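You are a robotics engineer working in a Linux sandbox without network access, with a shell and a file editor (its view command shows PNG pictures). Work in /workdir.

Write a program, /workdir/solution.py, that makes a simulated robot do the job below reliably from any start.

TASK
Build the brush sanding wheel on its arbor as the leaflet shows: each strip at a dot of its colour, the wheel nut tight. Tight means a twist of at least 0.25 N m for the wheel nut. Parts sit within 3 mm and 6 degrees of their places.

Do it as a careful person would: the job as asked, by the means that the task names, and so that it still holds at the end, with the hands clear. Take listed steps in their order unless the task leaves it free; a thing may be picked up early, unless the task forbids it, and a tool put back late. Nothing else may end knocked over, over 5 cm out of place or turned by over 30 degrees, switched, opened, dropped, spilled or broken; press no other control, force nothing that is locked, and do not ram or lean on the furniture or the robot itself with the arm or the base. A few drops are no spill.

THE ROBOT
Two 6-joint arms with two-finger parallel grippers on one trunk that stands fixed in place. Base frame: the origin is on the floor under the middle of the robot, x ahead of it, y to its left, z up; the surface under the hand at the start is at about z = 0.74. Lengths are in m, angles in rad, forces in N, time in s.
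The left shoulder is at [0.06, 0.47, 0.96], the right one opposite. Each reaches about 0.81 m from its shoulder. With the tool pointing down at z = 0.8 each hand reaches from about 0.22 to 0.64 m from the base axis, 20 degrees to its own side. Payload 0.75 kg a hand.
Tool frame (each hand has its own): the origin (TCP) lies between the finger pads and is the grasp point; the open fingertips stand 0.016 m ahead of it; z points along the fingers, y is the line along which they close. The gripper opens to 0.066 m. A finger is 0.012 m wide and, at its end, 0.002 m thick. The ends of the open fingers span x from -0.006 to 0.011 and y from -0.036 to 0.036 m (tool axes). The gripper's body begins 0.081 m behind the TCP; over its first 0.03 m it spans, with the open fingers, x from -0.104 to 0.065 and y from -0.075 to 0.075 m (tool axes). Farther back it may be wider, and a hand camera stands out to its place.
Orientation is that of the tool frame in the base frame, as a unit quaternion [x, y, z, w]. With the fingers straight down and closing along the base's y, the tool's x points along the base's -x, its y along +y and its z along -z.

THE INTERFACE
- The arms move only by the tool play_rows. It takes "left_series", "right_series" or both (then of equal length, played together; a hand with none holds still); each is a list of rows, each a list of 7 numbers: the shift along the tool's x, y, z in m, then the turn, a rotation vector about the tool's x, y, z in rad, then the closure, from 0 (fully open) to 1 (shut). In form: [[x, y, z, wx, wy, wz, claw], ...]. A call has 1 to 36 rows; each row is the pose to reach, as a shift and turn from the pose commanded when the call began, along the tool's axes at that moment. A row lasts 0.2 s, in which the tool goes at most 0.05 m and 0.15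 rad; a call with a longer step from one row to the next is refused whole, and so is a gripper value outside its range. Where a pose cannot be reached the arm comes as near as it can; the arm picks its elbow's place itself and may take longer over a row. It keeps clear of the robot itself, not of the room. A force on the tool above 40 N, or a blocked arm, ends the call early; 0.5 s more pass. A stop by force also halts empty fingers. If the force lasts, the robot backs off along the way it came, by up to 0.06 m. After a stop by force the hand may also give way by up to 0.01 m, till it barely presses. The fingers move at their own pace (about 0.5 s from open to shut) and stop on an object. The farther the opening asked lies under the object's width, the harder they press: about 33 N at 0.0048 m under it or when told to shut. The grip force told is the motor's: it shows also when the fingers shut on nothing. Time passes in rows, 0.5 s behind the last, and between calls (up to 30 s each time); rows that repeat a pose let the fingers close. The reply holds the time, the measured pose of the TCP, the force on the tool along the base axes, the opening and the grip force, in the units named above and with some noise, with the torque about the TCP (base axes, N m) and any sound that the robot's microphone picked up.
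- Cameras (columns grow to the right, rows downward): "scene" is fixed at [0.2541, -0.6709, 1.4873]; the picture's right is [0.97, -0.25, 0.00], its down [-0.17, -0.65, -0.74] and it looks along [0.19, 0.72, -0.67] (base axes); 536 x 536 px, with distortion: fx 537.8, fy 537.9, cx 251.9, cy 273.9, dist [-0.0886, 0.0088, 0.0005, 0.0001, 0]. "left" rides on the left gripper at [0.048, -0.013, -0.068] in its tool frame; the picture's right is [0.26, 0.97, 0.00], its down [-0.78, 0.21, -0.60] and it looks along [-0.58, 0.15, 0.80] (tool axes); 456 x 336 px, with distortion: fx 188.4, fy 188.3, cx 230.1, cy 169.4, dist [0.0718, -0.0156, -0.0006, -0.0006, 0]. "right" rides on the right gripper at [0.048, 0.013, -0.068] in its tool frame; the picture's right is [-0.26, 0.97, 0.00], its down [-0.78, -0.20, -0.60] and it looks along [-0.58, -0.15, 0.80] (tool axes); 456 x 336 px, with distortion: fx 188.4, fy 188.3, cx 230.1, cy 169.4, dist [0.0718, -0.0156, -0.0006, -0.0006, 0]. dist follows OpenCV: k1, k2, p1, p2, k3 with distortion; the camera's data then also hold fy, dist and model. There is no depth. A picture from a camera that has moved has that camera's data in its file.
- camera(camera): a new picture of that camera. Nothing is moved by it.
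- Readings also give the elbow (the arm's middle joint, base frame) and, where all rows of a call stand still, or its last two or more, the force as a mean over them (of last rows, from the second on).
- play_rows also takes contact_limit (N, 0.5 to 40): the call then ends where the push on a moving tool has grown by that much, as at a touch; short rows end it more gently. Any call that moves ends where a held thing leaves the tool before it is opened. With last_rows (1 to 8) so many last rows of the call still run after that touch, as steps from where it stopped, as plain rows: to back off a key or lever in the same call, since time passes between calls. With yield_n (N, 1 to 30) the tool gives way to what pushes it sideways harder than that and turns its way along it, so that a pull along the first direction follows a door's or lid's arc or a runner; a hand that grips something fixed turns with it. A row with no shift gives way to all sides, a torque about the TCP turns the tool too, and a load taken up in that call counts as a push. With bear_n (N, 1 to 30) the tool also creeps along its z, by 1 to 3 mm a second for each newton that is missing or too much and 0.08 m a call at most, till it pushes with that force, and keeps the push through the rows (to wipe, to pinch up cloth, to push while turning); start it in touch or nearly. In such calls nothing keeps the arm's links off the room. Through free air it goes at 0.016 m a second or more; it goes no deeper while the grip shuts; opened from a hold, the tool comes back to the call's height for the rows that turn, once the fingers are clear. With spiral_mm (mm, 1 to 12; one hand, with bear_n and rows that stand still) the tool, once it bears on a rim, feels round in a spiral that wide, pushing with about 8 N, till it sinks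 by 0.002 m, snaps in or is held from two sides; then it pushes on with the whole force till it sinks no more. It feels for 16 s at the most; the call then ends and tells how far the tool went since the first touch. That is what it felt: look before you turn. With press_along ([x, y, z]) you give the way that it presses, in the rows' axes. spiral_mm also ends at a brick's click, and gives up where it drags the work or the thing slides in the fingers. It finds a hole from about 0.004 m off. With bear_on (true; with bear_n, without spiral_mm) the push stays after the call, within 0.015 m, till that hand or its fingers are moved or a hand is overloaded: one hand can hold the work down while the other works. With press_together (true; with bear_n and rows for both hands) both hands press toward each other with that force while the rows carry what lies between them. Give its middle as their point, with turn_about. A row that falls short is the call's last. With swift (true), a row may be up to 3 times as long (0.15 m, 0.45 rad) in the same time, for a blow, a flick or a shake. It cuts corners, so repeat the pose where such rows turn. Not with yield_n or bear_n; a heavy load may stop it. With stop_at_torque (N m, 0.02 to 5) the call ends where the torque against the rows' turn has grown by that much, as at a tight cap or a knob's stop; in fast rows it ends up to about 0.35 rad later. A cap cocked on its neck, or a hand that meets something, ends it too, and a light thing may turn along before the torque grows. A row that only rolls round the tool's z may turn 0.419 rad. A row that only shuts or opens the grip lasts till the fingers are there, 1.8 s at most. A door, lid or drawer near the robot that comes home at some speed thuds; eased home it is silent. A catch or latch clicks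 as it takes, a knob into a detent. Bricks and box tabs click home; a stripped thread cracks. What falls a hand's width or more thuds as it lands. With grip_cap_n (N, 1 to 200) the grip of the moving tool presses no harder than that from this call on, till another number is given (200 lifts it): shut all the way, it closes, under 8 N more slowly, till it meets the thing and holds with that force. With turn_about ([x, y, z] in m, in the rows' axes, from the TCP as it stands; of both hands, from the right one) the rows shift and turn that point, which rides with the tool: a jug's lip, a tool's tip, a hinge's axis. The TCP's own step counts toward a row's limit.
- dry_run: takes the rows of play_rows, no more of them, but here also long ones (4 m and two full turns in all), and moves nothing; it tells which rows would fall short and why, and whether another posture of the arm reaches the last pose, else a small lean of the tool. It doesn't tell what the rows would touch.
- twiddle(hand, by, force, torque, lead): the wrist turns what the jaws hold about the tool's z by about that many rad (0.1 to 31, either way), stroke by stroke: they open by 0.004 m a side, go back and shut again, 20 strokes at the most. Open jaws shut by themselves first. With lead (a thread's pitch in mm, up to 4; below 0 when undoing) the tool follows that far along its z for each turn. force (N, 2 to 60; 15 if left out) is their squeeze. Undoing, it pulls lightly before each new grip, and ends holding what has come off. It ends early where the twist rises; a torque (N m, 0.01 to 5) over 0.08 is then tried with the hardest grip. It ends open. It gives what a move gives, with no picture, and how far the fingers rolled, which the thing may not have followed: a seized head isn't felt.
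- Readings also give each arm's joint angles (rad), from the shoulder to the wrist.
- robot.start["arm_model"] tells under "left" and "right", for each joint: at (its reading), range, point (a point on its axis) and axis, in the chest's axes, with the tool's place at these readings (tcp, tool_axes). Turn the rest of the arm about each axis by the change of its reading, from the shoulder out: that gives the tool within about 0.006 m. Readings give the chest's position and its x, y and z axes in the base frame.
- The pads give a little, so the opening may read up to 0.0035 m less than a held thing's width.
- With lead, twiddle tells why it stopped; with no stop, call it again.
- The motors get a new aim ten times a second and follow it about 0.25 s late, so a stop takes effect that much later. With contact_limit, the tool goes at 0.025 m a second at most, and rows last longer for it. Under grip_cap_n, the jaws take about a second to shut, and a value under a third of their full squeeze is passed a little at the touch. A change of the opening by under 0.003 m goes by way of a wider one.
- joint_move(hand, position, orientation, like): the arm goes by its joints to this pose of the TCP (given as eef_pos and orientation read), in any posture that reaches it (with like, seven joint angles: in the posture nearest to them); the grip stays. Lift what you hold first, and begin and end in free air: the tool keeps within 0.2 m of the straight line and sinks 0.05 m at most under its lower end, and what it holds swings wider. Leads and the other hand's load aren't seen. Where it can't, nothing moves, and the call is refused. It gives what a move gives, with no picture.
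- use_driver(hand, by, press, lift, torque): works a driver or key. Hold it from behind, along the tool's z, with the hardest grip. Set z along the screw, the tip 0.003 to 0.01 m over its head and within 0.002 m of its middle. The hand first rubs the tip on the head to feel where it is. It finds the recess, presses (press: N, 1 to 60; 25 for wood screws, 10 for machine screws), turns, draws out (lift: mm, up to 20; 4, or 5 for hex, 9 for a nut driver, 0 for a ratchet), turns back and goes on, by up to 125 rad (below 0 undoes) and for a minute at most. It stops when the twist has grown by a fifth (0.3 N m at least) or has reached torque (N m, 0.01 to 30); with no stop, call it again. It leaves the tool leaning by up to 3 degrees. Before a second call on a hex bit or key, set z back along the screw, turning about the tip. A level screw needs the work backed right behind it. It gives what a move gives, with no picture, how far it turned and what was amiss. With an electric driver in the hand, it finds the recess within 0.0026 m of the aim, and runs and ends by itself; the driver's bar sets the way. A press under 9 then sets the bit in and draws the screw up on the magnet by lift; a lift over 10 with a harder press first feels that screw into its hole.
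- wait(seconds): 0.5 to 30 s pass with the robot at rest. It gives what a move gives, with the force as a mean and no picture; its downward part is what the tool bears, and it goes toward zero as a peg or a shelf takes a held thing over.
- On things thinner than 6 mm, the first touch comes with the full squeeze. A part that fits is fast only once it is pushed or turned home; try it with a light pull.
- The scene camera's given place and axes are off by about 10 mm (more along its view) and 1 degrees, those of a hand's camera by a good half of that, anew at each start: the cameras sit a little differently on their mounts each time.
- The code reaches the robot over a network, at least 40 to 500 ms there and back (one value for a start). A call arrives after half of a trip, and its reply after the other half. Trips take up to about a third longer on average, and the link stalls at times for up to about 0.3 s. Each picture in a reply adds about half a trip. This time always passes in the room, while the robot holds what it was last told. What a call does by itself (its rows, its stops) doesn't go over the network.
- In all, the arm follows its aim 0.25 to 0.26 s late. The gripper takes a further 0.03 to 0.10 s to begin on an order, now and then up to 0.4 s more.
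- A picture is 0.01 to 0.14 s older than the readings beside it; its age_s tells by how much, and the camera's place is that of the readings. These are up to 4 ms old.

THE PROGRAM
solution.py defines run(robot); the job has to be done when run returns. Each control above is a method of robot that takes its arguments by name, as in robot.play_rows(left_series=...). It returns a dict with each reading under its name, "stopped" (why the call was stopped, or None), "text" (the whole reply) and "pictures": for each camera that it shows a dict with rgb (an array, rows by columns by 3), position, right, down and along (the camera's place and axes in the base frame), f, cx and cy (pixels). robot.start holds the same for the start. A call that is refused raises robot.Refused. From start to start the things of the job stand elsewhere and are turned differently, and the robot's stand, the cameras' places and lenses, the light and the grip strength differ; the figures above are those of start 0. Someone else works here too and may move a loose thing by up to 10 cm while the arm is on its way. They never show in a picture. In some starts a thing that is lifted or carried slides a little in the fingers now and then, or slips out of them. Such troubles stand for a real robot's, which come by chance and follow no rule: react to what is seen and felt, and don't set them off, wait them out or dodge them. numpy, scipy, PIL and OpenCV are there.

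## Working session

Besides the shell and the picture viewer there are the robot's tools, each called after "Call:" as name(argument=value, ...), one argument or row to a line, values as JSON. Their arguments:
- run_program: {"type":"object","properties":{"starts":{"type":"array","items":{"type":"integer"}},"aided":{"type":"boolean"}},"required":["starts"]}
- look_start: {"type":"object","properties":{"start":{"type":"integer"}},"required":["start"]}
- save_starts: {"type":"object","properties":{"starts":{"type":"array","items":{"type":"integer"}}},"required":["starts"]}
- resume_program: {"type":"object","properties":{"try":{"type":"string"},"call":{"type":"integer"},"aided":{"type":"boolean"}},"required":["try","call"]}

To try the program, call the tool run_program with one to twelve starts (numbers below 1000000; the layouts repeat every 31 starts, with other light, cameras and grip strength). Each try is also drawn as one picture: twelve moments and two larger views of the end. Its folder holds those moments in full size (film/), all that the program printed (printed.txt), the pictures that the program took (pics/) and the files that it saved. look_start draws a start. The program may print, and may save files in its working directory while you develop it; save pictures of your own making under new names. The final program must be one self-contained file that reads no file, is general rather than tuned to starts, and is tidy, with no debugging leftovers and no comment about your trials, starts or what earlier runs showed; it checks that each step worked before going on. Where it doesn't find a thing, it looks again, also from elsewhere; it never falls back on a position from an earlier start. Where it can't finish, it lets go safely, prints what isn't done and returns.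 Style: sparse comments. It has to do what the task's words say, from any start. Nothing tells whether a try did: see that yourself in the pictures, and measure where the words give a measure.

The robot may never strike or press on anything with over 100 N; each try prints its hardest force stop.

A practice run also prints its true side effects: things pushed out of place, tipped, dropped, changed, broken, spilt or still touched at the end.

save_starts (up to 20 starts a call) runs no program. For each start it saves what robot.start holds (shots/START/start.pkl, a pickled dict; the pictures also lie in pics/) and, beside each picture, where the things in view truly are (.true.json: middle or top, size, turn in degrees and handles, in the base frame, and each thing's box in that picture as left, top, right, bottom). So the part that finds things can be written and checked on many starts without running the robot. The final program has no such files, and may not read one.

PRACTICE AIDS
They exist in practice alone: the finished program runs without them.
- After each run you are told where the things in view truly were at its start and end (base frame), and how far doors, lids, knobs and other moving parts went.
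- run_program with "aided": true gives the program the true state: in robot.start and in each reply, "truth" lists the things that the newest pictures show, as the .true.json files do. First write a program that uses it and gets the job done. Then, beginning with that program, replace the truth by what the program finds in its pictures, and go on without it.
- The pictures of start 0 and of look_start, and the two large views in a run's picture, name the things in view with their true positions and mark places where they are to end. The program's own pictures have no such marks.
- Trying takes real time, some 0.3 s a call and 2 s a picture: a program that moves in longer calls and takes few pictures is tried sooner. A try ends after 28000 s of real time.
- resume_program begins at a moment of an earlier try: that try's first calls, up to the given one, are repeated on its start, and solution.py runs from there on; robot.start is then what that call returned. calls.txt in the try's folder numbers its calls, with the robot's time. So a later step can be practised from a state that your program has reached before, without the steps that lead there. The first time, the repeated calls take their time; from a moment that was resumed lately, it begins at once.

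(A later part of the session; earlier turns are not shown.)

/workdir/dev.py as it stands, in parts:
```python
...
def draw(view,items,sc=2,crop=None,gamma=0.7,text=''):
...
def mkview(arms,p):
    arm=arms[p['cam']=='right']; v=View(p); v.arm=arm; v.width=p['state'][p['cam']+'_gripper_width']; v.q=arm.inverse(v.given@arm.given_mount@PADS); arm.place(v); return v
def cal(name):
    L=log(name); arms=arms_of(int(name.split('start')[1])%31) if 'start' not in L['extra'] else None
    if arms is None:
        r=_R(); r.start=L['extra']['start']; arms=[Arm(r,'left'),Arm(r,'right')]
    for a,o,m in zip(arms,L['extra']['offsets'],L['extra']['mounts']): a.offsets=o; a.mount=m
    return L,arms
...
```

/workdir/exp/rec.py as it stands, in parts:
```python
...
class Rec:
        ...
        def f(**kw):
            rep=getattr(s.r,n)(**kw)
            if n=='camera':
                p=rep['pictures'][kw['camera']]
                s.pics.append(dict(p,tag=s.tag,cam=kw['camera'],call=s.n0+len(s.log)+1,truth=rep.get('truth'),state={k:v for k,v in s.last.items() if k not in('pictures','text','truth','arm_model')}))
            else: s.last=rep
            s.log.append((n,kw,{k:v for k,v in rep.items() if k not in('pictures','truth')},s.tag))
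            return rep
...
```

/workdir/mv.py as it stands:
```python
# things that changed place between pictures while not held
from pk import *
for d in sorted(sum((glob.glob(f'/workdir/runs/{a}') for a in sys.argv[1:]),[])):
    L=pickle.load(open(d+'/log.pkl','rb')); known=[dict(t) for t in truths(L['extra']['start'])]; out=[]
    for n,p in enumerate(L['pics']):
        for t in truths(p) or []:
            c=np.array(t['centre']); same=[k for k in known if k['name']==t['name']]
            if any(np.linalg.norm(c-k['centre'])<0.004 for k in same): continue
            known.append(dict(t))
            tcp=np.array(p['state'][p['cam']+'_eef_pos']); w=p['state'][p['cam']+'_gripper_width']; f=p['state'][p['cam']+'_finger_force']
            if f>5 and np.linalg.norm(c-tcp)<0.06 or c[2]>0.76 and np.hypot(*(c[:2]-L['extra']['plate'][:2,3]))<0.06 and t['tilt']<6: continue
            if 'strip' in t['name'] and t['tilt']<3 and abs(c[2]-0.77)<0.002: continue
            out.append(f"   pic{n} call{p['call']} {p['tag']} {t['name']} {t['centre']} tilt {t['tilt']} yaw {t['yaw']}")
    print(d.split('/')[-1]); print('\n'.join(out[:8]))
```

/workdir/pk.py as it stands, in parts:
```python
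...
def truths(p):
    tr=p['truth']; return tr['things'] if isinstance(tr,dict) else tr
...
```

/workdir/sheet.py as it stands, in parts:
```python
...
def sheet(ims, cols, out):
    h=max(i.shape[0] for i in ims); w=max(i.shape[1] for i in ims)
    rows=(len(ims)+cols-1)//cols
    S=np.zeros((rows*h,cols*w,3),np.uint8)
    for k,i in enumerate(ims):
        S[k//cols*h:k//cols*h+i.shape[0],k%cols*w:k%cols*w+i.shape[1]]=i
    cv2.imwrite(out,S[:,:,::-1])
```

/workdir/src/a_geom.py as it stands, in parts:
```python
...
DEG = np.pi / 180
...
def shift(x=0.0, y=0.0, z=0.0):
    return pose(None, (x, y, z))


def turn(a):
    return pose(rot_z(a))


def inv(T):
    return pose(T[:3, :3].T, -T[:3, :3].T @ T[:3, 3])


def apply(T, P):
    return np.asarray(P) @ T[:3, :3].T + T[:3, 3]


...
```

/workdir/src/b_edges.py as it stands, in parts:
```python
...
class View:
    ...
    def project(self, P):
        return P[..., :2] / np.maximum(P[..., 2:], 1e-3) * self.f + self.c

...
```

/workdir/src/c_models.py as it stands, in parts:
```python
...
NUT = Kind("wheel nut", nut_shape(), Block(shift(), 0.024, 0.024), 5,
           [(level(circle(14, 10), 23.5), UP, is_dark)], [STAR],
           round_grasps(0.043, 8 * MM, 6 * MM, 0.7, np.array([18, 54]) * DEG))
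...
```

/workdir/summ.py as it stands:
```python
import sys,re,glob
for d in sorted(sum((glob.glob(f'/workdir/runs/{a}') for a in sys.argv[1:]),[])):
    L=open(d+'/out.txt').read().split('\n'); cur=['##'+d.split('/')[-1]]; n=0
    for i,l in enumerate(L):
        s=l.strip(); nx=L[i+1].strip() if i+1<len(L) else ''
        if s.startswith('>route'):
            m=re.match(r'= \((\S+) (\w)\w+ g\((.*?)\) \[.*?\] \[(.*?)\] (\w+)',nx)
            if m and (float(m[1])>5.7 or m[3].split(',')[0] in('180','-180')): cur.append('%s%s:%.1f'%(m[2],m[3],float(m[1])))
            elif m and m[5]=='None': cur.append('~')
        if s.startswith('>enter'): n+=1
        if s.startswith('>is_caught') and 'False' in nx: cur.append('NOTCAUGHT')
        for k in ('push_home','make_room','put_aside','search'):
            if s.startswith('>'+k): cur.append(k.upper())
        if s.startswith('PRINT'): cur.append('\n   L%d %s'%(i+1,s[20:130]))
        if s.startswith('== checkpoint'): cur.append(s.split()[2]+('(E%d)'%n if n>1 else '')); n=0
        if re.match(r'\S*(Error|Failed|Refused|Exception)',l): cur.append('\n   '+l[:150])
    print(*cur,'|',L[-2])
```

Call:
run_program(
  starts=[6,7,8,9,10,11,12,15,16,17],
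  aided=true,
)

```text
start 6: the program ran to its end; ended at 1637 s after 634 calls; force stops 0; side effects: none; picture: runs/019_start6/film.png
truly, at the start (base frame, m): spacer collar middle [0.6, 0.123, 0.748], turned -12.0 degrees; flange middle [0.529, -0.095, 0.745], turned -170.0 degrees; flange middle [0.426, 0.117, 0.745], turned 73.0 degrees; slotted hub middle [0.443, 0.444, 0.77], turned -44.0 degrees; coarse brush strip middle [0.436, 0.289, 0.778], turned -82.0 degrees; coarse brush strip middle [0.476, 0.295, 0.778], turned -82.0 degrees; coarse brush strip middle [0.515, 0.3, 0.778], turned -82.0 degrees; coarse brush strip middle [0.555, 0.306, 0.778], turned -82.0 degrees; coarse brush strip middle [0.594, 0.311, 0.778], turned -82.0 degrees; coarse brush strip middle [0.634, 0.317, 0.778], turned -82.0 degrees; fine brush strip middle [0.364, -0.287, 0.778], turned -92.0 degrees; fine brush strip middle [0.404, -0.288, 0.778], turned -92.0 degrees; fine brush strip middle [0.444, -0.29, 0.778], turned -92.0 degrees; fine brush strip middle [0.484, -0.291, 0.778], turned -92.0 degrees; fine brush strip middle [0.524, -0.293, 0.778], turned -92.0 degrees; fine brush strip middle [0.564, -0.295, 0.778], turned -92.0 degrees
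truly, at the end (base frame, m): flange middle [0.525, 0.032, 0.845], turned -178.0 degrees; slotted hub middle [0.525, 0.032, 0.81], turned 28.0 degrees; coarse brush strip middle [0.567, 0.054, 0.81], turned 28.0 degrees; coarse brush strip middle [0.526, 0.079, 0.81], turned 89.0 degrees; coarse brush strip middle [0.523, -0.015, 0.81], turned -92.0 degrees; coarse brush strip middle [0.483, 0.01, 0.81], turned -152.0 degrees; coarse brush strip middle [0.565, 0.007, 0.81], turned -32.0 degrees; coarse brush strip middle [0.485, 0.057, 0.81], turned 148.0 degrees; fine brush strip middle [0.547, -0.01, 0.81], turned -62.0 degrees; fine brush strip middle [0.503, 0.074, 0.81], turned 118.0 degrees; fine brush strip middle [0.478, 0.034, 0.81], turned 178.0 degrees; fine brush strip middle [0.5, -0.008, 0.81], turned -122.0 degrees; fine brush strip middle [0.55, 0.072, 0.81], turned 58.0 degrees; fine brush strip middle [0.572, 0.031, 0.81], turned -1.0 degrees; wheel nut middle [0.524, 0.033, 0.862], turned 135.0 degrees; fine strip rack middle [0.465, -0.29, 0.752], turned -92.0 degrees

start 7: the program ran to its end; ended at 1719 s after 618 calls; force stops 0; side effects: none; picture: runs/019_start7/film.png
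truly, at the start (base frame, m): spacer collar middle [0.434, 0.072, 0.748], turned 36.0 degrees; flange middle [0.496, -0.129, 0.745], turned -97.0 degrees; flange middle [0.352, 0.075, 0.745], turned 89.0 degrees; slotted hub middle [0.6, -0.086, 0.77], turned 155.0 degrees; coarse brush strip middle [0.344, 0.36, 0.778], turned -116.0 degrees; coarse brush strip middle [0.38, 0.343, 0.778], turned -116.0 degrees; coarse brush strip middle [0.416, 0.325, 0.778], turned -116.0 degrees; coarse brush strip middle [0.452, 0.308, 0.778], turned -116.0 degrees; coarse brush strip middle [0.488, 0.29, 0.778], turned -116.0 degrees; coarse brush strip middle [0.524, 0.272, 0.778], turned -116.0 degrees; fine brush strip middle [0.317, -0.272, 0.778], turned -104.0 degrees; fine brush strip middle [0.356, -0.282, 0.778], turned -104.0 degrees; fine brush strip middle [0.395, -0.292, 0.778], turned -104.0 degrees; fine brush strip middle [0.433, -0.301, 0.778], turned -104.0 degrees; fine brush strip middle [0.472, -0.311, 0.778], turned -104.0 degrees; fine brush strip middle [0.511, -0.321, 0.778], turned -104.0 degrees
truly, at the end (base frame, m): flange middle [0.525, 0.032, 0.845], turned -37.0 degrees; slotted hub middle [0.525, 0.032, 0.81], turned 149.0 degrees; coarse brush strip middle [0.565, 0.008, 0.81], turned -31.0 degrees; coarse brush strip middle [0.566, 0.055, 0.81], turned 28.0 degrees; coarse brush strip middle [0.485, 0.057, 0.81], turned 149.0 degrees; coarse brush strip middle [0.524, -0.015, 0.81], turned -91.0 degrees; coarse brush strip middle [0.526, 0.079, 0.81], turned 88.0 degrees; coarse brush strip middle [0.484, 0.01, 0.81], turned -151.0 degrees; fine brush strip middle [0.549, 0.072, 0.81], turned 59.0 degrees; fine brush strip middle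 [0.547, -0.009, 0.81], turned -61.0 degrees; fine brush strip middle [0.502, 0.073, 0.81], turned 119.0 degrees; fine brush strip middle [0.478, 0.033, 0.81], turned 180.0 degrees; fine brush strip middle [0.5, -0.008, 0.81], turned -121.0 degrees; fine brush strip middle [0.572, 0.031, 0.81], turned -1.0 degrees; wheel nut middle [0.526, 0.032, 0.862], turned -3.0 degrees; coarse strip rack middle [0.435, 0.317, 0.752], turned -116.0 degrees

start 8: the program ran to its end; ended at 1490 s after 574 calls; force stops 0; side effects: none; picture: runs/019_start8/film.png
truly, at the start (base frame, m): spacer collar middle [0.58, 0.211, 0.748], turned 126.0 degrees; flange middle [0.697, 0.312, 0.745], turned -72.0 degrees; flange middle [0.614, 0.081, 0.745], turned -9.0 degrees; slotted hub middle [0.353, 0.246, 0.77], turned -64.0 degrees; coarse brush strip middle [0.397, 0.377, 0.778], turned -99.0 degrees; coarse brush strip middle [0.436, 0.371, 0.778], turned -99.0 degrees; coarse brush strip middle [0.476, 0.365, 0.778], turned -99.0 degrees; coarse brush strip middle [0.515, 0.358, 0.778], turned -99.0 degrees; coarse brush strip middle [0.555, 0.352, 0.778], turned -99.0 degrees; coarse brush strip middle [0.594, 0.346, 0.778], turned -99.0 degrees; fine brush strip middle [0.326, -0.313, 0.778], turned -84.0 degrees; fine brush strip middle [0.365, -0.309, 0.778], turned -84.0 degrees; fine brush strip middle [0.405, -0.305, 0.778], turned -84.0 degrees; fine brush strip middle [0.445, -0.301, 0.778], turned -84.0 degrees; fine brush strip middle [0.485, -0.297, 0.778], turned -84.0 degrees; fine brush strip middle [0.525, -0.293, 0.778], turned -84.0 degrees
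truly, at the end (base frame, m): flange middle [0.525, 0.032, 0.775], turned -93.0 degrees; flange middle [0.614, 0.081, 0.745], turned -9.0 degrees; slotted hub middle [0.525, 0.032, 0.81], turned 32.0 degrees; coarse brush strip middle [0.565, 0.057, 0.81], turned 32.0 degrees; coarse brush strip middle [0.566, 0.009, 0.81], turned -28.0 degrees; coarse brush strip middle [0.524, 0.079, 0.81], turned 91.0 degrees; coarse brush strip middle [0.526, -0.015, 0.81], turned -89.0 degrees; coarse brush strip middle [0.485, 0.007, 0.81], turned -148.0 degrees; coarse brush strip middle [0.484, 0.054, 0.81], turned 152.0 degrees; fine brush strip middle [0.478, 0.031, 0.81], turned -179.0 degrees; fine brush strip middle [0.549, -0.008, 0.81], turned -58.0 degrees; fine brush strip middle [0.547, 0.073, 0.81], turned 61.0 degrees; fine brush strip middle [0.502, -0.009, 0.81], turned -119.0 degrees; fine brush strip middle [0.572, 0.034, 0.81], turned 3.0 degrees; fine brush strip middle [0.5, 0.072, 0.81], turned 122.0 degrees; wheel nut middle [0.514, -0.063, 0.752], turned 80.0 degrees

start 9: the program ran to its end; ended at 1550 s after 551 calls; force stops 0; side effects: none; picture: runs/019_start9/film.png
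truly, at the start (base frame, m): spacer collar middle [0.305, 0.057, 0.748], turned -162.0 degrees; flange middle [0.364, -0.06, 0.745], turned -115.0 degrees; flange middle [0.591, -0.061, 0.745], turned 124.0 degrees; slotted hub middle [0.661, 0.376, 0.77], turned -51.0 degrees; coarse brush strip middle [0.363, 0.305, 0.778], turned -77.0 degrees; coarse brush strip middle [0.402, 0.314, 0.778], turned -77.0 degrees; coarse brush strip middle [0.441, 0.323, 0.778], turned -77.0 degrees; coarse brush strip middle [0.48, 0.332, 0.778], turned -77.0 degrees; coarse brush strip middle [0.519, 0.341, 0.778], turned -77.0 degrees; coarse brush strip middle [0.558, 0.35, 0.778], turned -77.0 degrees; fine brush strip middle [0.444, -0.249, 0.778], turned -81.0 degrees; fine brush strip middle [0.484, -0.243, 0.778], turned -81.0 degrees; fine brush strip middle [0.523, -0.237, 0.778], turned -81.0 degrees; fine brush strip middle [0.563, -0.231, 0.778], turned -81.0 degrees; fine brush strip middle [0.602, -0.225, 0.778], turned -81.0 degrees; fine brush strip middle [0.642, -0.219, 0.778], turned -81.0 degrees
truly, at the end (base frame, m): flange middle [0.525, 0.032, 0.845], turned 103.0 degrees; slotted hub middle [0.525, 0.032, 0.81], turned -91.0 degrees; coarse brush strip middle [0.526, 0.079, 0.81], turned 89.0 degrees; coarse brush strip middle [0.485, 0.056, 0.81], turned 149.0 degrees; coarse brush strip middle [0.566, 0.055, 0.81], turned 29.0 degrees; coarse brush strip middle [0.524, -0.015, 0.81], turned -91.0 degrees; coarse brush strip middle [0.565, 0.007, 0.81], turned -31.0 degrees; coarse brush strip middle [0.484, 0.009, 0.81], turned -151.0 degrees; fine brush strip middle [0.478, 0.032, 0.81], turned 179.0 degrees; fine brush strip middle [0.501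, -0.009, 0.81], turned -121.0 degrees; fine brush strip middle [0.549, 0.072, 0.81], turned 60.0 degrees; fine brush strip middle [0.502, 0.073, 0.81], turned 119.0 degrees; fine brush strip middle [0.572, 0.031, 0.81], turned 0.0 degrees; fine brush strip middle [0.547, -0.01, 0.81], turned -64.0 degrees; wheel nut middle [0.333, -0.198, 0.752], turned -112.0 degrees; coarse strip rack middle [0.461, 0.328, 0.752], turned -77.0 degrees

start 10: the program ran to its end; ended at 1586 s after 583 calls; force stops 0; side effects: none; picture: runs/019_start10/film.png
truly, at the start (base frame, m): spacer collar middle [0.585, 0.108, 0.748], turned -82.0 degrees; flange middle [0.312, -0.029, 0.745], turned 161.0 degrees; flange middle [0.58, -0.164, 0.745], turned 160.0 degrees; slotted hub middle [0.388, 0.088, 0.77], turned -50.0 degrees; coarse brush strip middle [0.418, 0.219, 0.778], turned -74.0 degrees; coarse brush strip middle [0.456, 0.231, 0.778], turned -74.0 degrees; coarse brush strip middle [0.495, 0.242, 0.778], turned -74.0 degrees; coarse brush strip middle [0.533, 0.253, 0.778], turned -74.0 degrees; coarse brush strip middle [0.571, 0.264, 0.778], turned -74.0 degrees; coarse brush strip middle [0.61, 0.275, 0.778], turned -74.0 degrees; fine brush strip middle [0.398, -0.269, 0.778], turned -90.0 degrees; fine brush strip middle [0.438, -0.269, 0.778], turned -90.0 degrees; fine brush strip middle [0.478, -0.268, 0.778], turned -90.0 degrees; fine brush strip middle [0.518, -0.268, 0.778], turned -90.0 degrees; fine brush strip middle [0.558, -0.268, 0.778], turned -90.0 degrees; fine brush strip middle [0.598, -0.268, 0.778], turned -90.0 degrees
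truly, at the end (base frame, m): flange middle [0.525, 0.032, 0.845], turned -150.0 degrees; slotted hub middle [0.525, 0.032, 0.81], turned 29.0 degrees; coarse brush strip middle [0.566, 0.055, 0.81], turned 30.0 degrees; coarse brush strip middle [0.526, 0.079, 0.81], turned 89.0 degrees; coarse brush strip middle [0.484, 0.009, 0.81], turned -151.0 degrees; coarse brush strip middle [0.485, 0.056, 0.81], turned 149.0 degrees; coarse brush strip middle [0.525, -0.015, 0.81], turned -91.0 degrees; coarse brush strip middle [0.566, 0.008, 0.81], turned -30.0 degrees; fine brush strip middle [0.502, 0.073, 0.81], turned 119.0 degrees; fine brush strip middle [0.478, 0.032, 0.81], turned 179.0 degrees; fine brush strip middle [0.549, 0.072, 0.81], turned 60.0 degrees; fine brush strip middle [0.501, -0.009, 0.81], turned -121.0 degrees; fine brush strip middle [0.572, 0.031, 0.81], turned -1.0 degrees; fine brush strip middle [0.549, -0.009, 0.81], turned -59.0 degrees; wheel nut middle [0.526, 0.032, 0.862], turned -4.0 degrees; fine strip rack middle [0.503, -0.266, 0.752], turned -90.0 degrees

start 11: the program ran to its end; ended at 1316 s after 503 calls; force stops 0; side effects: none; picture: runs/019_start11/film.png
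truly, at the start (base frame, m): spacer collar middle [0.554, 0.213, 0.748], turned 168.0 degrees; flange middle [0.62, 0.059, 0.745], turned -140.0 degrees; flange middle [0.582, -0.141, 0.745], turned -142.0 degrees; slotted hub middle [0.468, 0.166, 0.77], turned -35.0 degrees; coarse brush strip middle [0.479, 0.347, 0.778], turned -90.0 degrees; coarse brush strip middle [0.519, 0.347, 0.778], turned -90.0 degrees; coarse brush strip middle [0.559, 0.347, 0.778], turned -90.0 degrees; coarse brush strip middle [0.599, 0.348, 0.778], turned -90.0 degrees; coarse brush strip middle [0.639, 0.348, 0.778], turned -90.0 degrees; coarse brush strip middle [0.679, 0.348, 0.778], turned -90.0 degrees; fine brush strip middle [0.49, -0.259, 0.778], turned -117.0 degrees; fine brush strip middle [0.526, -0.277, 0.778], turned -117.0 degrees; fine brush strip middle [0.561, -0.295, 0.778], turned -117.0 degrees; fine brush strip middle [0.597, -0.313, 0.778], turned -117.0 degrees; fine brush strip middle [0.632, -0.332, 0.778], turned -117.0 degrees; fine brush strip middle [0.668, -0.35, 0.778], turned -117.0 degrees
truly, at the end (base frame, m): flange middle [0.62, 0.059, 0.745], turned -140.0 degrees; flange middle [0.525, 0.032, 0.775], turned -152.0 degrees; slotted hub middle [0.525, 0.032, 0.81], turned 30.0 degrees; coarse brush strip middle [0.525, 0.079, 0.81], turned 90.0 degrees; coarse brush strip middle [0.525, -0.015, 0.81], turned -90.0 degrees; coarse brush strip middle [0.566, 0.055, 0.81], turned 30.0 degrees; coarse brush strip middle [0.566, 0.008, 0.81], turned -30.0 degrees; coarse brush strip middle [0.485, 0.008, 0.81], turned -150.0 degrees; coarse brush strip middle [0.485, 0.055, 0.81], turned 150.0 degrees; fine brush strip middle [0.502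, 0.072, 0.81], turned 120.0 degrees; fine brush strip middle [0.478, 0.031, 0.81], turned -179.0 degrees; fine brush strip middle [0.572, 0.032, 0.81], turned 0.0 degrees; fine brush strip middle [0.502, -0.009, 0.81], turned -120.0 degrees; fine brush strip middle [0.549, 0.072, 0.81], turned 60.0 degrees; fine brush strip middle [0.549, -0.009, 0.81], turned -60.0 degrees; wheel nut middle [0.377, -0.118, 0.752], turned 156.0 degrees

start 12: the program ran to its end; ended at 1652 s after 624 calls; force stops 0; side effects: none; picture: runs/019_start12/film.png
truly, at the start (base frame, m): spacer collar middle [0.352, -0.061, 0.748], turned 75.0 degrees; flange middle [0.377, 0.025, 0.745], turned -63.0 degrees; flange middle [0.541, -0.076, 0.745], turned -6.0 degrees; slotted hub middle [0.502, 0.224, 0.77], turned 79.0 degrees; coarse brush strip middle [0.463, 0.337, 0.778], turned -94.0 degrees; coarse brush strip middle [0.502, 0.334, 0.778], turned -94.0 degrees; coarse brush strip middle [0.542, 0.331, 0.778], turned -94.0 degrees; coarse brush strip middle [0.582, 0.328, 0.778], turned -94.0 degrees; coarse brush strip middle [0.622, 0.325, 0.778], turned -94.0 degrees; coarse brush strip middle [0.662, 0.321, 0.778], turned -94.0 degrees; fine brush strip middle [0.521, -0.324, 0.778], turned -76.0 degrees; fine brush strip middle [0.56, -0.315, 0.778], turned -76.0 degrees; fine brush strip middle [0.599, -0.305, 0.778], turned -76.0 degrees; fine brush strip middle [0.638, -0.296, 0.778], turned -76.0 degrees; fine brush strip middle [0.676, -0.286, 0.778], turned -76.0 degrees; fine brush strip middle [0.715, -0.277, 0.778], turned -76.0 degrees
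truly, at the end (base frame, m): flange middle [0.525, 0.032, 0.845], turned -26.0 degrees; slotted hub middle [0.525, 0.032, 0.81], turned 150.0 degrees; coarse brush strip middle [0.525, -0.015, 0.81], turned -90.0 degrees; coarse brush strip middle [0.525, 0.079, 0.81], turned 90.0 degrees; coarse brush strip middle [0.565, 0.055, 0.81], turned 30.0 degrees; coarse brush strip middle [0.565, 0.008, 0.81], turned -30.0 degrees; coarse brush strip middle [0.484, 0.008, 0.81], turned -150.0 degrees; coarse brush strip middle [0.484, 0.054, 0.81], turned 152.0 degrees; fine brush strip middle [0.501, -0.009, 0.81], turned -120.0 degrees; fine brush strip middle [0.478, 0.032, 0.81], turned -180.0 degrees; fine brush strip middle [0.502, 0.073, 0.81], turned 119.0 degrees; fine brush strip middle [0.572, 0.032, 0.81], turned 0.0 degrees; fine brush strip middle [0.548, 0.073, 0.81], turned 61.0 degrees; fine brush strip middle [0.549, -0.009, 0.81], turned -59.0 degrees; wheel nut middle [0.524, 0.031, 0.862], turned -151.0 degrees; coarse strip rack middle [0.558, 0.333, 0.752], turned -94.0 degrees

start 15: the program ran to its end; ended at 1823 s after 674 calls; force stops 0; side effects: none; picture: runs/019_start15/film.png
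truly, at the start (base frame, m): spacer collar middle [0.439, -0.214, 0.748], turned -92.0 degrees; flange middle [0.408, 0.106, 0.745], turned 12.0 degrees; flange middle [0.546, 0.167, 0.745], turned -16.0 degrees; slotted hub middle [0.603, -0.086, 0.77], turned 74.0 degrees; coarse brush strip middle [0.42, 0.39, 0.778], turned -104.0 degrees; coarse brush strip middle [0.459, 0.381, 0.778], turned -104.0 degrees; coarse brush strip middle [0.537, 0.362, 0.778], turned -104.0 degrees; coarse brush strip middle [0.576, 0.352, 0.778], turned -104.0 degrees; coarse brush strip middle [0.615, 0.343, 0.778], turned -104.0 degrees; fine brush strip middle [0.551, -0.259, 0.778], turned -103.0 degrees; fine brush strip middle [0.59, -0.268, 0.778], turned -103.0 degrees; fine brush strip middle [0.629, -0.277, 0.778], turned -103.0 degrees; fine brush strip middle [0.668, -0.287, 0.778], turned -103.0 degrees; fine brush strip middle [0.707, -0.296, 0.778], turned -103.0 degrees; fine brush strip middle [0.746, -0.305, 0.778], turned -103.0 degrees; wheel nut middle [0.357, -0.014, 0.752], turned -69.0 degrees
truly, at the end (base frame, m): flange middle [0.525, 0.031, 0.845], turned 3.0 degrees; slotted hub middle [0.525, 0.032, 0.81], turned 89.0 degrees; coarse brush strip middle [0.485, 0.056, 0.81], turned 149.0 degrees; coarse brush strip middle [0.566, 0.055, 0.81], turned 29.0 degrees; coarse brush strip middle [0.565, 0.008, 0.81], turned -31.0 degrees; coarse brush strip middle [0.526, 0.079, 0.81], turned 89.0 degrees; coarse brush strip middle [0.524, -0.015, 0.81], turned -91.0 degrees; coarse brush strip middle [0.484, 0.009, 0.81], turned -151.0 degrees; fine brush strip middle [0.478, 0.033, 0.81], turned 179.0 degrees; fine brush strip middle [0.572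, 0.031, 0.81], turned -1.0 degrees; fine brush strip middle [0.501, -0.008, 0.81], turned -121.0 degrees; fine brush strip middle [0.548, -0.009, 0.81], turned -61.0 degrees; fine brush strip middle [0.502, 0.073, 0.81], turned 118.0 degrees; wheel nut middle [0.525, 0.031, 0.862], turned -74.0 degrees; coarse strip rack middle [0.519, 0.367, 0.752], turned -104.0 degrees

start 16: the program ran to its end; ended at 1972 s after 683 calls; force stops 0; side effects: none; picture: runs/019_start16/film.png
truly, at the start (base frame, m): spacer collar middle [0.387, 0.137, 0.748], turned 125.0 degrees; flange middle [0.493, 0.152, 0.745], turned 92.0 degrees; flange middle [0.35, -0.06, 0.745], turned 107.0 degrees; slotted hub middle [0.616, 0.143, 0.77], turned 167.0 degrees; coarse brush strip middle [0.352, 0.374, 0.778], turned -99.0 degrees; coarse brush strip middle [0.392, 0.368, 0.778], turned -99.0 degrees; coarse brush strip middle [0.431, 0.361, 0.778], turned -99.0 degrees; coarse brush strip middle [0.471, 0.355, 0.778], turned -99.0 degrees; coarse brush strip middle [0.51, 0.348, 0.778], turned -99.0 degrees; coarse brush strip middle [0.55, 0.342, 0.778], turned -99.0 degrees; fine brush strip middle [0.406, -0.253, 0.778], turned -114.0 degrees; fine brush strip middle [0.443, -0.269, 0.778], turned -114.0 degrees; fine brush strip middle [0.479, -0.286, 0.778], turned -114.0 degrees; fine brush strip middle [0.516, -0.302, 0.778], turned -114.0 degrees; fine brush strip middle [0.553, -0.318, 0.778], turned -114.0 degrees; fine brush strip middle [0.589, -0.334, 0.778], turned -114.0 degrees
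truly, at the end (base frame, m): flange middle [0.525, 0.032, 0.775], turned 130.0 degrees; flange middle [0.525, 0.032, 0.845], turned 127.0 degrees; slotted hub middle [0.525, 0.032, 0.81], turned 149.0 degrees; coarse brush strip middle [0.565, 0.007, 0.81], turned -31.0 degrees; coarse brush strip middle [0.524, -0.015, 0.81], turned -92.0 degrees; coarse brush strip middle [0.525, 0.079, 0.81], turned 90.0 degrees; coarse brush strip middle [0.485, 0.057, 0.81], turned 148.0 degrees; coarse brush strip middle [0.566, 0.054, 0.81], turned 29.0 degrees; coarse brush strip middle [0.484, 0.01, 0.81], turned -152.0 degrees; fine brush strip middle [0.503, 0.073, 0.81], turned 118.0 degrees; fine brush strip middle [0.478, 0.033, 0.81], turned 179.0 degrees; fine brush strip middle [0.501, -0.008, 0.81], turned -121.0 degrees; fine brush strip middle [0.548, -0.009, 0.81], turned -62.0 degrees; fine brush strip middle [0.549, 0.072, 0.81], turned 59.0 degrees; fine brush strip middle [0.572, 0.031, 0.81], turned -1.0 degrees; wheel nut middle [0.526, 0.033, 0.862], turned 31.0 degrees

start 17: the program ran to its end; ended at 1750 s after 652 calls; force stops 1, the hardest at 40 N; side effects: none; picture: runs/019_start17/film.png
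truly, at the start (base frame, m): spacer collar middle [0.508, 0.174, 0.748], turned -3.0 degrees; flange middle [0.425, 0.062, 0.745], turned 180.0 degrees; flange middle [0.429, -0.414, 0.745], turned -146.0 degrees; slotted hub middle [0.341, 0.206, 0.77], turned -29.0 degrees; coarse brush strip middle [0.318, 0.364, 0.778], turned -92.0 degrees; coarse brush strip middle [0.358, 0.363, 0.778], turned -92.0 degrees; coarse brush strip middle [0.398, 0.361, 0.778], turned -92.0 degrees; coarse brush strip middle [0.438, 0.36, 0.778], turned -92.0 degrees; coarse brush strip middle [0.478, 0.358, 0.778], turned -92.0 degrees; coarse brush strip middle [0.518, 0.357, 0.778], turned -92.0 degrees; fine brush strip middle [0.425, -0.232, 0.778], turned -100.0 degrees; fine brush strip middle [0.465, -0.239, 0.778], turned -100.0 degrees; fine brush strip middle [0.504, -0.246, 0.778], turned -100.0 degrees; fine brush strip middle [0.544, -0.253, 0.778], turned -100.0 degrees; fine brush strip middle [0.583, -0.26, 0.778], turned -100.0 degrees; fine brush strip middle [0.622, -0.266, 0.778], turned -100.0 degrees
truly, at the end (base frame, m): flange middle [0.525, 0.032, 0.845], turned 14.0 degrees; slotted hub middle [0.525, 0.032, 0.81], turned 90.0 degrees; coarse brush strip middle [0.565, 0.008, 0.81], turned -31.0 degrees; coarse brush strip middle [0.484, 0.056, 0.81], turned 150.0 degrees; coarse brush strip middle [0.566, 0.055, 0.81], turned 30.0 degrees; coarse brush strip middle [0.525, 0.079, 0.81], turned 90.0 degrees; coarse brush strip middle [0.525, -0.015, 0.81], turned -90.0 degrees; coarse brush strip middle [0.484, 0.009, 0.81], turned -150.0 degrees; fine brush strip middle [0.502, 0.073, 0.81], turned 120.0 degrees; fine brush strip middle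 [0.478, 0.032, 0.81], turned 180.0 degrees; fine brush strip middle [0.501, -0.009, 0.81], turned -120.0 degrees; fine brush strip middle [0.549, 0.072, 0.81], turned 59.0 degrees; fine brush strip middle [0.572, 0.032, 0.81], turned 0.0 degrees; fine brush strip middle [0.548, -0.009, 0.81], turned -61.0 degrees; wheel nut middle [0.524, 0.033, 0.862], turned 149.0 degrees; coarse strip rack middle [0.417, 0.361, 0.752], turned -92.0 degrees
```

```bash
cd /workdir; python3 summ.py '019*' | cut -c1-260; python3 mv.py '019*' | grep -v "rack\|leaflet\|call[0-9] \|call1[0-9] "
```

```text
##019_start10 stock s1 f2 h3 c4 c5 c6 c7(E2) c8 ~ c9 f10 f11 ~ f12 ~ f13 ~ f14 f15 f16 w17 
   L659 uilt and its nut is tight. | real 1873 cpu 65 robot 1586.0
##019_start11 stock s1 f2 h3 ~ c4 c5 ~ c6 ~ c7 c8 c9 f10 f11 ~ f12 ~ f13 ~ f14 f15 l0,10:inf MAKE_ROOM 
   L538 no hold takes the flange to its place. SEARCH l0,10:inf MAKE_ROOM 
   L548 no hold takes the flange to its place. SEARCH l0,10:inf MAKE_ROOM 
   L558 no hold takes the flange to its place. SEARCH l0,10:inf MAKE_ROOM 
   L568 no hold takes the flange to its place. SEARCH l0,10:inf MAKE_ROOM 
   L578 no hold takes the flange to its place. SEARCH l0,10:inf MAKE_ROOM 
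   L588 no hold takes the flange to its place. SEARCH l0,10:inf MAKE_ROOM 
   L598 no hold takes the flange to its place. SEARCH l0,10:inf MAKE_ROOM 
   L608 no hold takes the flange to its place. 
   L610 the flange could not be fitted. Still to be fitted: flange, wheel nut. | real 1556 cpu 89 robot 1316.2
##019_start12 stock s1 f2 h3 c4 ~ c5 ~ c6 ~ c7 c8 c9 ~ f10 ~ f11 ~ f12 ~ f13 ~ f14 f15 f16 w17 
   L636 uilt and its nut is tight. | real 2002 cpu 75 robot 1651.5
##019_start15 stock s1 
   L51 the flange is not where it was. SEARCH f2 h3 ~ c4 ~ c5 ~ c6 ~ c7 ~ c8 c9 ~ f10 ~ f11 ~ f12 f13 ~ f14 ~ f15 f16 w17 
   L782 uilt and its nut is tight. | real 2092 cpu 88 robot 1822.6
##019_start16 stock s1 f2(E2) h3 ~ c4 ~ c5 ~ c6 ~ c7 ~ c8 c9 f10 f11 ~ f12 f13 ~ f14 ~ f15(E2) f16(E2) 
   L770 the wheel nut does not run down the thread. w17 
   L785 uilt and its nut is tight. | real 2328 cpu 90 robot 1971.7
##019_start17 stock s1 f2 h3 ~ c4(E2) ~ c5 c6 ~ c7 ~ c8 c9 f10 f11 ~ f12 ~ f13 ~ f14 f15 f16 
   L578 the right arm stopped in row 3 (right hand): the force on the tool passed its limit at 40 N (the readings are  PUT_ASIDE 
   L668 the wheel nut does not run down the thread. w17 
   L685 uilt and its nut is tight. | real 2016 cpu 77 robot 1749.7
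##019_start6 stock s1 f2(E2) h3 c4 c5 c6 c7 ~ c8 c9 f10 f11 f12 ~ f13 ~ f14 ~ f15 f16 
   L543 the wheel nut sits askew in the hand. PUT_ASIDE 
   L640 the wheel nut does not run down the thread. w17 
   L666 uilt and its nut is tight. | real 1980 cpu 71 robot 1637.1
##019_start7 stock s1 f2 h3 ~ c4 ~ c5 ~ c6 ~ c7 c8 ~ c9 ~ f10 f11 f12 f13 ~ f14 r-90,30:5.9 f15 f16 
   L693 the wheel nut does not run down the thread. w17 
   L709 uilt and its nut is tight. | real 1968 cpu 92 robot 1718.5
##019_start8 stock s1 
   L51 the grip missed the flange. SEARCH f2(E3) h3 ~ c4 ~ c5 ~ c6 ~ c7 c8 c9 ~ f10 f11 ~ f12 ~ f13 ~ f14 ~ f15 l0,10:inf MAKE_ROOM 
   L634 no hold takes the flange to its place. SEARCH l0,10:inf MAKE_ROOM 
   L644 no hold takes the flange to its place. SEARCH l0,10:inf MAKE_ROOM 
   L654 no hold takes the flange to its place. SEARCH l0,10:inf MAKE_ROOM 
   L664 no hold takes the flange to its place. SEARCH l0,10:inf MAKE_ROOM 
   L674 no hold takes the flange to its place. SEARCH l0,10:inf MAKE_ROOM 
   L684 no hold takes the flange to its place. SEARCH l0,10:inf MAKE_ROOM 
   L694 no hold takes the flange to its place. SEARCH l0,10:inf MAKE_ROOM 
   L704 no hold takes the flange to its place. 
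   L706 the flange could not be fitted. Still to be fitted: flange, wheel nut. | real 1792 cpu 119 robot 1489.7
##019_start9 stock s1 f2 h3 c4 c5 c6 c7(E2) ~ c8 c9 f10 ~ f11 ~ f12 ~ f13 ~ f14 f15 f16 
   L549 the wheel nut is not where it was. SEARCH 
   L560 the wheel nut is not where it was. SEARCH 
   L571 the wheel nut is not where it was. SEARCH 
   L582 the wheel nut is not where it was. SEARCH 
   L593 the wheel nut is not where it was. SEARCH 
   L604 the wheel nut is not where it was. SEARCH 
   L615 the wheel nut is not where it was. SEARCH 
   L626 the wheel nut is not where it was. 
   L628 the wheel nut could not be fitted. Still to be fitted: wheel nut. | real 1799 cpu 78 robot 1549.8
019_start10
   pic81 call395 check_hold fine brush strip [0.602, -0.269, 0.778] tilt 1 yaw -90.0
019_start11

019_start12
   pic27 call75 pick wheel nut [0.382, -0.18, 0.752] tilt 0 yaw 100.0
019_start15
   pic27 call77 pick flange [0.453, 0.187, 0.745] tilt 0 yaw 5.0
019_start16
019_start17
   pic56 call249 pick wheel nut [0.373, -0.091, 0.752] tilt 0 yaw 105.0
   pic87 call434 check_hold fine brush strip [0.626, -0.266, 0.778] tilt 1 yaw -100.0
019_start6
   pic27 call75 pick wheel nut [0.251, -0.033, 0.752] tilt 0 yaw 33.0
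   pic95 call481 pick wheel nut [0.369, -0.003, 0.752] tilt 0 yaw 145.0
019_start7
   pic40 call153 check_hold wheel nut [0.401, -0.009, 0.752] tilt 0 yaw 13.0
019_start8
   pic28 call80 search flange [0.664, 0.318, 0.745] tilt 0 yaw -64.0
019_start9
```

```bash
cd /workdir && sed -n '541,549p' runs/019_start9/out.txt | cut -c1-140; sed -n '522,545p' runs/019_start6/out.txt | cut -c1-140; sed -n '560,580p' runs/019_start17/out.txt | cut -c1-140; for s in 6 7 10 12 15 16 17; do echo "== $s"; awk '/>start_nut/{f=1} f' runs/019_start$s/out.txt | awk '/>nut_height/{getline; if($1=="=") printf "%.1f ",$2*1000; else printf "none "} /^ *= True/{printf "STOP "} /PRINT/{printf "| "} END{print ""}'; done
```

```text
>attempt wheel nut . . @470 t1283
 >start_nut wheel nut @470 t1283
  >route wheel nut . 0.025 @470 t1283
   = (0.003737 right g(17,40) [0.0 0.0 0.0 72] [523.7 26.2 864.5 -144] 0)
  >pick right wheel nut g(17,40) [0.0 0.0 0.0 72] @470 t1283
   see#95 wheel nut 0.27 97 [ 0.3 -1.2 -0.5 -2.8  5.3  1.6]
   ! Lost the wheel nut is not where it was
  ! Lost the wheel nut is not where it was
PRINT Trying again: the wheel nut is not where it was.
== checkpoint f16 call 462 t 1218.8
>attempt wheel nut . . @462 t1219
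 >start_nut wheel nut @462 t1219
  >route wheel nut . 0.025 @462 t1219
   = (0.003737 left g(17,40) [0.0 0.0 0.0 0] [524.2 29.4 865.0 144] 0)
  >pick left wheel nut g(17,40) [0.0 0.0 0.0 0] @462 t1219
   see#93 wheel nut 0.68 100 [  1.7   2.1  -2.2   5.6  -8.5 -18.9]
   miss [ 0.  -0.8  0.5]
  >check_hold left @470 t1245
   see#94 wheel nut 0.40 98 [  1.4   2.   -0.6   1.5 -43.3 -17. ]
   see#94 wheel nut 0.46 98 [  1.7   2.6  -0.8  44.6 -55.5   5.1]
   see#94 wheel nut 0.31 96 [ -0.8   0.3  -2.4 -31.8  10.6  13.2]
   see#94 wheel nut 0.46 98 [ 0.1  2.  -1.2 12.5 35.2  4. ]
   see#94 wheel nut 0.32 95 [  0.8   0.7  -2.2 -18.9 -54.8  -2.1]
   see#94 wheel nut 0.41 91 [ -0.3   3.   -6.  113.1 -33.   -3.4]
   see#94 wheel nut 0.34 95 [   1.8    0.6   -2.3  -19.2 -112.1   11.9]
   see#94 wheel nut 0.30 65 [  3.5   2.6  -2.1  24.7  12.5 -31.3]
   see#94 wheel nut 0.31 85 [  0.8   1.3  -1.8 -51.6  25.  -12.7]
   see#94 wheel nut 0.21 73 [  3.3   1.5  -4.2  18.3 -10.9 -28.1]
   ! Lost the wheel nut sits askew in the hand
  ! Lost the wheel nut sits askew in the hand
PRINT Trying again: the wheel nut sits askew in the hand.
 >put_aside left @471 t1245
  >set_down left [370.0 0.0 740.0 144] 0.065 @472 t1247
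  >pick right wheel nut g(54,40) [0.0 0.0 0.0 72] @500 t1312
   see#99 wheel nut 0.67 100 [ 1.2 -1.4 -0.6  5.7 -4.7  5.5]
   miss [0.8 1.5 0.3]
   miss [-0.2 -0.1 -0.2]
  >check_hold right @509 t1342
   see#100 wheel nut 0.40 97 [  1.9  -0.2   0.6  28.5 -19.9 -10.5]
   see#100 wheel nut 0.42 96 [  1.8  -0.1   0.5  32.4 -19.5 -18.5]
   see#100 wheel nut 0.56 94 [  0.7  -1.   -0.7  62.2 -30.9   0.7]
   see#100 wheel nut 0.47 96 [  0.3  -2.6  -0.6 -42.7   7.1  16.6]
   see#100 wheel nut 0.38 91 [ 0.7 -1.4 -2.2 52.5 13.9 22.6]
   see#100 wheel nut 0.46 98 [ -4.5  -1.    2.  -21.4 -49.5 -25.3]
   see#100 wheel nut 0.33 91 [ 1.8 -1.3 -0.3 23.5 -3.2 -5.1]
   see#100 wheel nut 0.40 75 [  5.    5.3   1.2 -34.4  -0.4  -7.6]
   see#100 wheel nut 0.32 82 [  0.   -2.8  -3.5 -24.7  63.8  45.2]
   see#100 wheel nut 0.22 75 [  4.2   2.5  -2.6  -0.3 -11.9  -0.2]
  miss [ 0.6  1.1 -8.7]
  >regain @512 t1348
  ! Stopped the right arm stopped in row 3 (right hand): the force on the tool passed its limit at 40 N (the readings are from after the sto
PRINT Trying again: the right arm stopped in row 3 (right hand): the force on the tool passed its limit at 40 N (the readings are from after
 >put_aside right @513 t1349
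  >set_down right [370.0 0.0 740.0 144] 0.065 @514 t1350
== 6
| none none none none none 116.4 none none none none none 113.0 none none none none none STOP none STOP none STOP none STOP none | none STOP 109.3 109.5 STOP 109.2 STOP 109.2 STOP | 
== 7
none 119.1 none none 117.2 none none 115.4 none none none none none none none none none | none STOP none STOP 109.2 STOP | 
== 10
119.3 118.9 118.6 118.4 none 117.5 116.2 115.7 115.4 none 114.0 113.2 none 112.4 111.5 none none 109.8 none STOP none STOP 0.0 STOP | 
== 12
none 119.1 118.3 117.8 117.2 117.0 116.1 none 114.9 114.3 113.7 none 112.2 111.8 111.2 110.7 none 109.5 STOP 109.3 STOP 109.4 STOP | 
== 15
119.3 117.9 118.3 none 117.1 116.8 none 115.2 114.9 none none none 112.4 111.5 none 110.6 110.4 none STOP 109.3 STOP 108.6 STOP | 
== 16
120.4 118.4 119.4 none none 117.5 none none none none 114.2 113.5 none none 111.8 none none none STOP none STOP none STOP none STOP none STOP none STOP none | none STOP none STOP 0.0 STOP | 
== 17
| none none 118.5 none none 116.8 none none 114.5 none none none none none none none none STOP none | none STOP 109.7 STOP 109.8 STOP | 
```

```bash
cd /workdir && cat > nv.py <<'E'
from pk import *
ims=[]
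for s,n in ((9,95),(6,93),(6,94),(17,100),(7,-3),(16,-25)):
    L,arms=cal(f'019_start{s}'); n%=len(L['pics']); p=L['pics'][n]; v=mkview(arms,p)
    fs=[f for f in L['extra']['fits'] if f[0]==n]
    if fs: T=fs[0][3]
    else:
        t=[t for t in truths(p) if 'nut' in t['name']][0]; T=inv(v.T)@shift(*L['extra']['plate'][:2,3],t['centre'][2]-0.012)@turn(t['yaw']*DEG)
    c=v.project(apply(T,NUT.middle)).astype(int); h=(73,60)
    im=draw(v,[],3,(max(c[0]-h[0],0),max(c[1]-h[1],0),c[0]+h[0],c[1]+h[1]),gamma=0.5,text=f'{s} {n}')
    if s in(6,17): im=draw(v,[(NUT.shape,T)],3,(max(c[0]-h[0],0),max(c[1]-h[1],0),c[0]+h[0],c[1]+h[1]),gamma=0.5,text=f'{s} {n}')
    ims.append(cv2.resize(im,(440,360)))
sheet(ims,3,'v/a.png')
E
python3 nv.py
```

```text
Traceback (most recent call last):
  File "/workdir/nv.py", line 8, in <module>
    t=[t for t in truths(p) if 'nut' in t['name']][0]; T=inv(v.T)@shift(*L['extra']['plate'][:2,3],t['centre'][2]-0.012)@turn(t['yaw']*DEG)
      ~~~~~~~~~~~~~~~~~~~~~~~~~~~~~~~~~~~~~~~~~~~~^^^
IndexError: list index out of range
```

View /workdir/v/a.png

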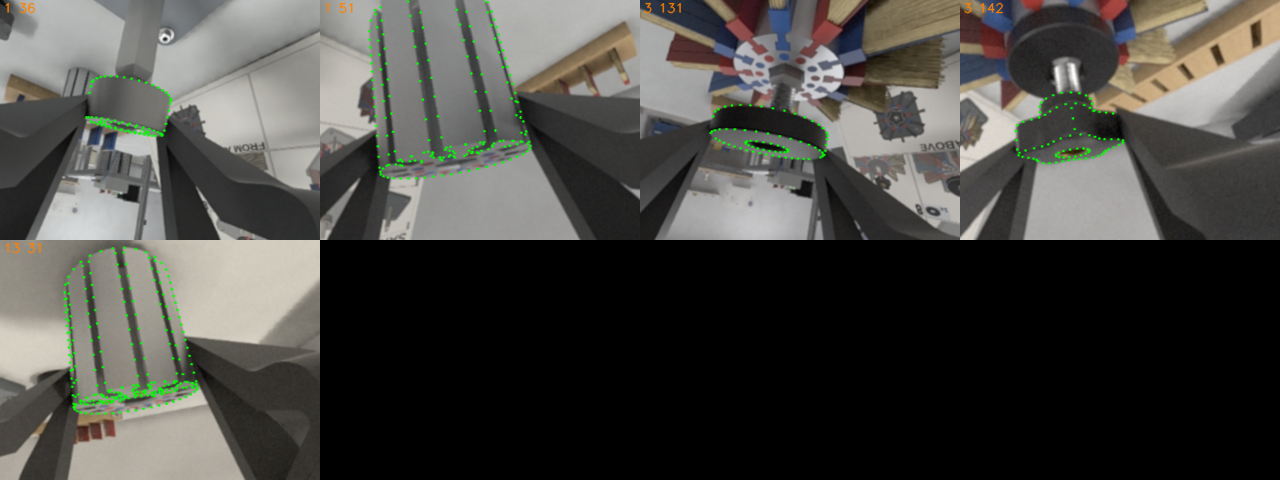

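```bash
cd /workdir && python3 - <<'E'
s=open('nv.py').read()
s=s.replace("t=[t for t in truths(p) if 'nut' in t['name']][0]; T=inv(v.T)@shift(*L['extra']['plate'][:2,3],t['centre'][2]-0.012)@turn(t['yaw']*DEG)","T=inv(v.T)@shift(*L['extra']['plate'][:2,3],0.852)")
open('nv.py','w').write(s)
E
python3 nv.py
```

```text
(no output)
```

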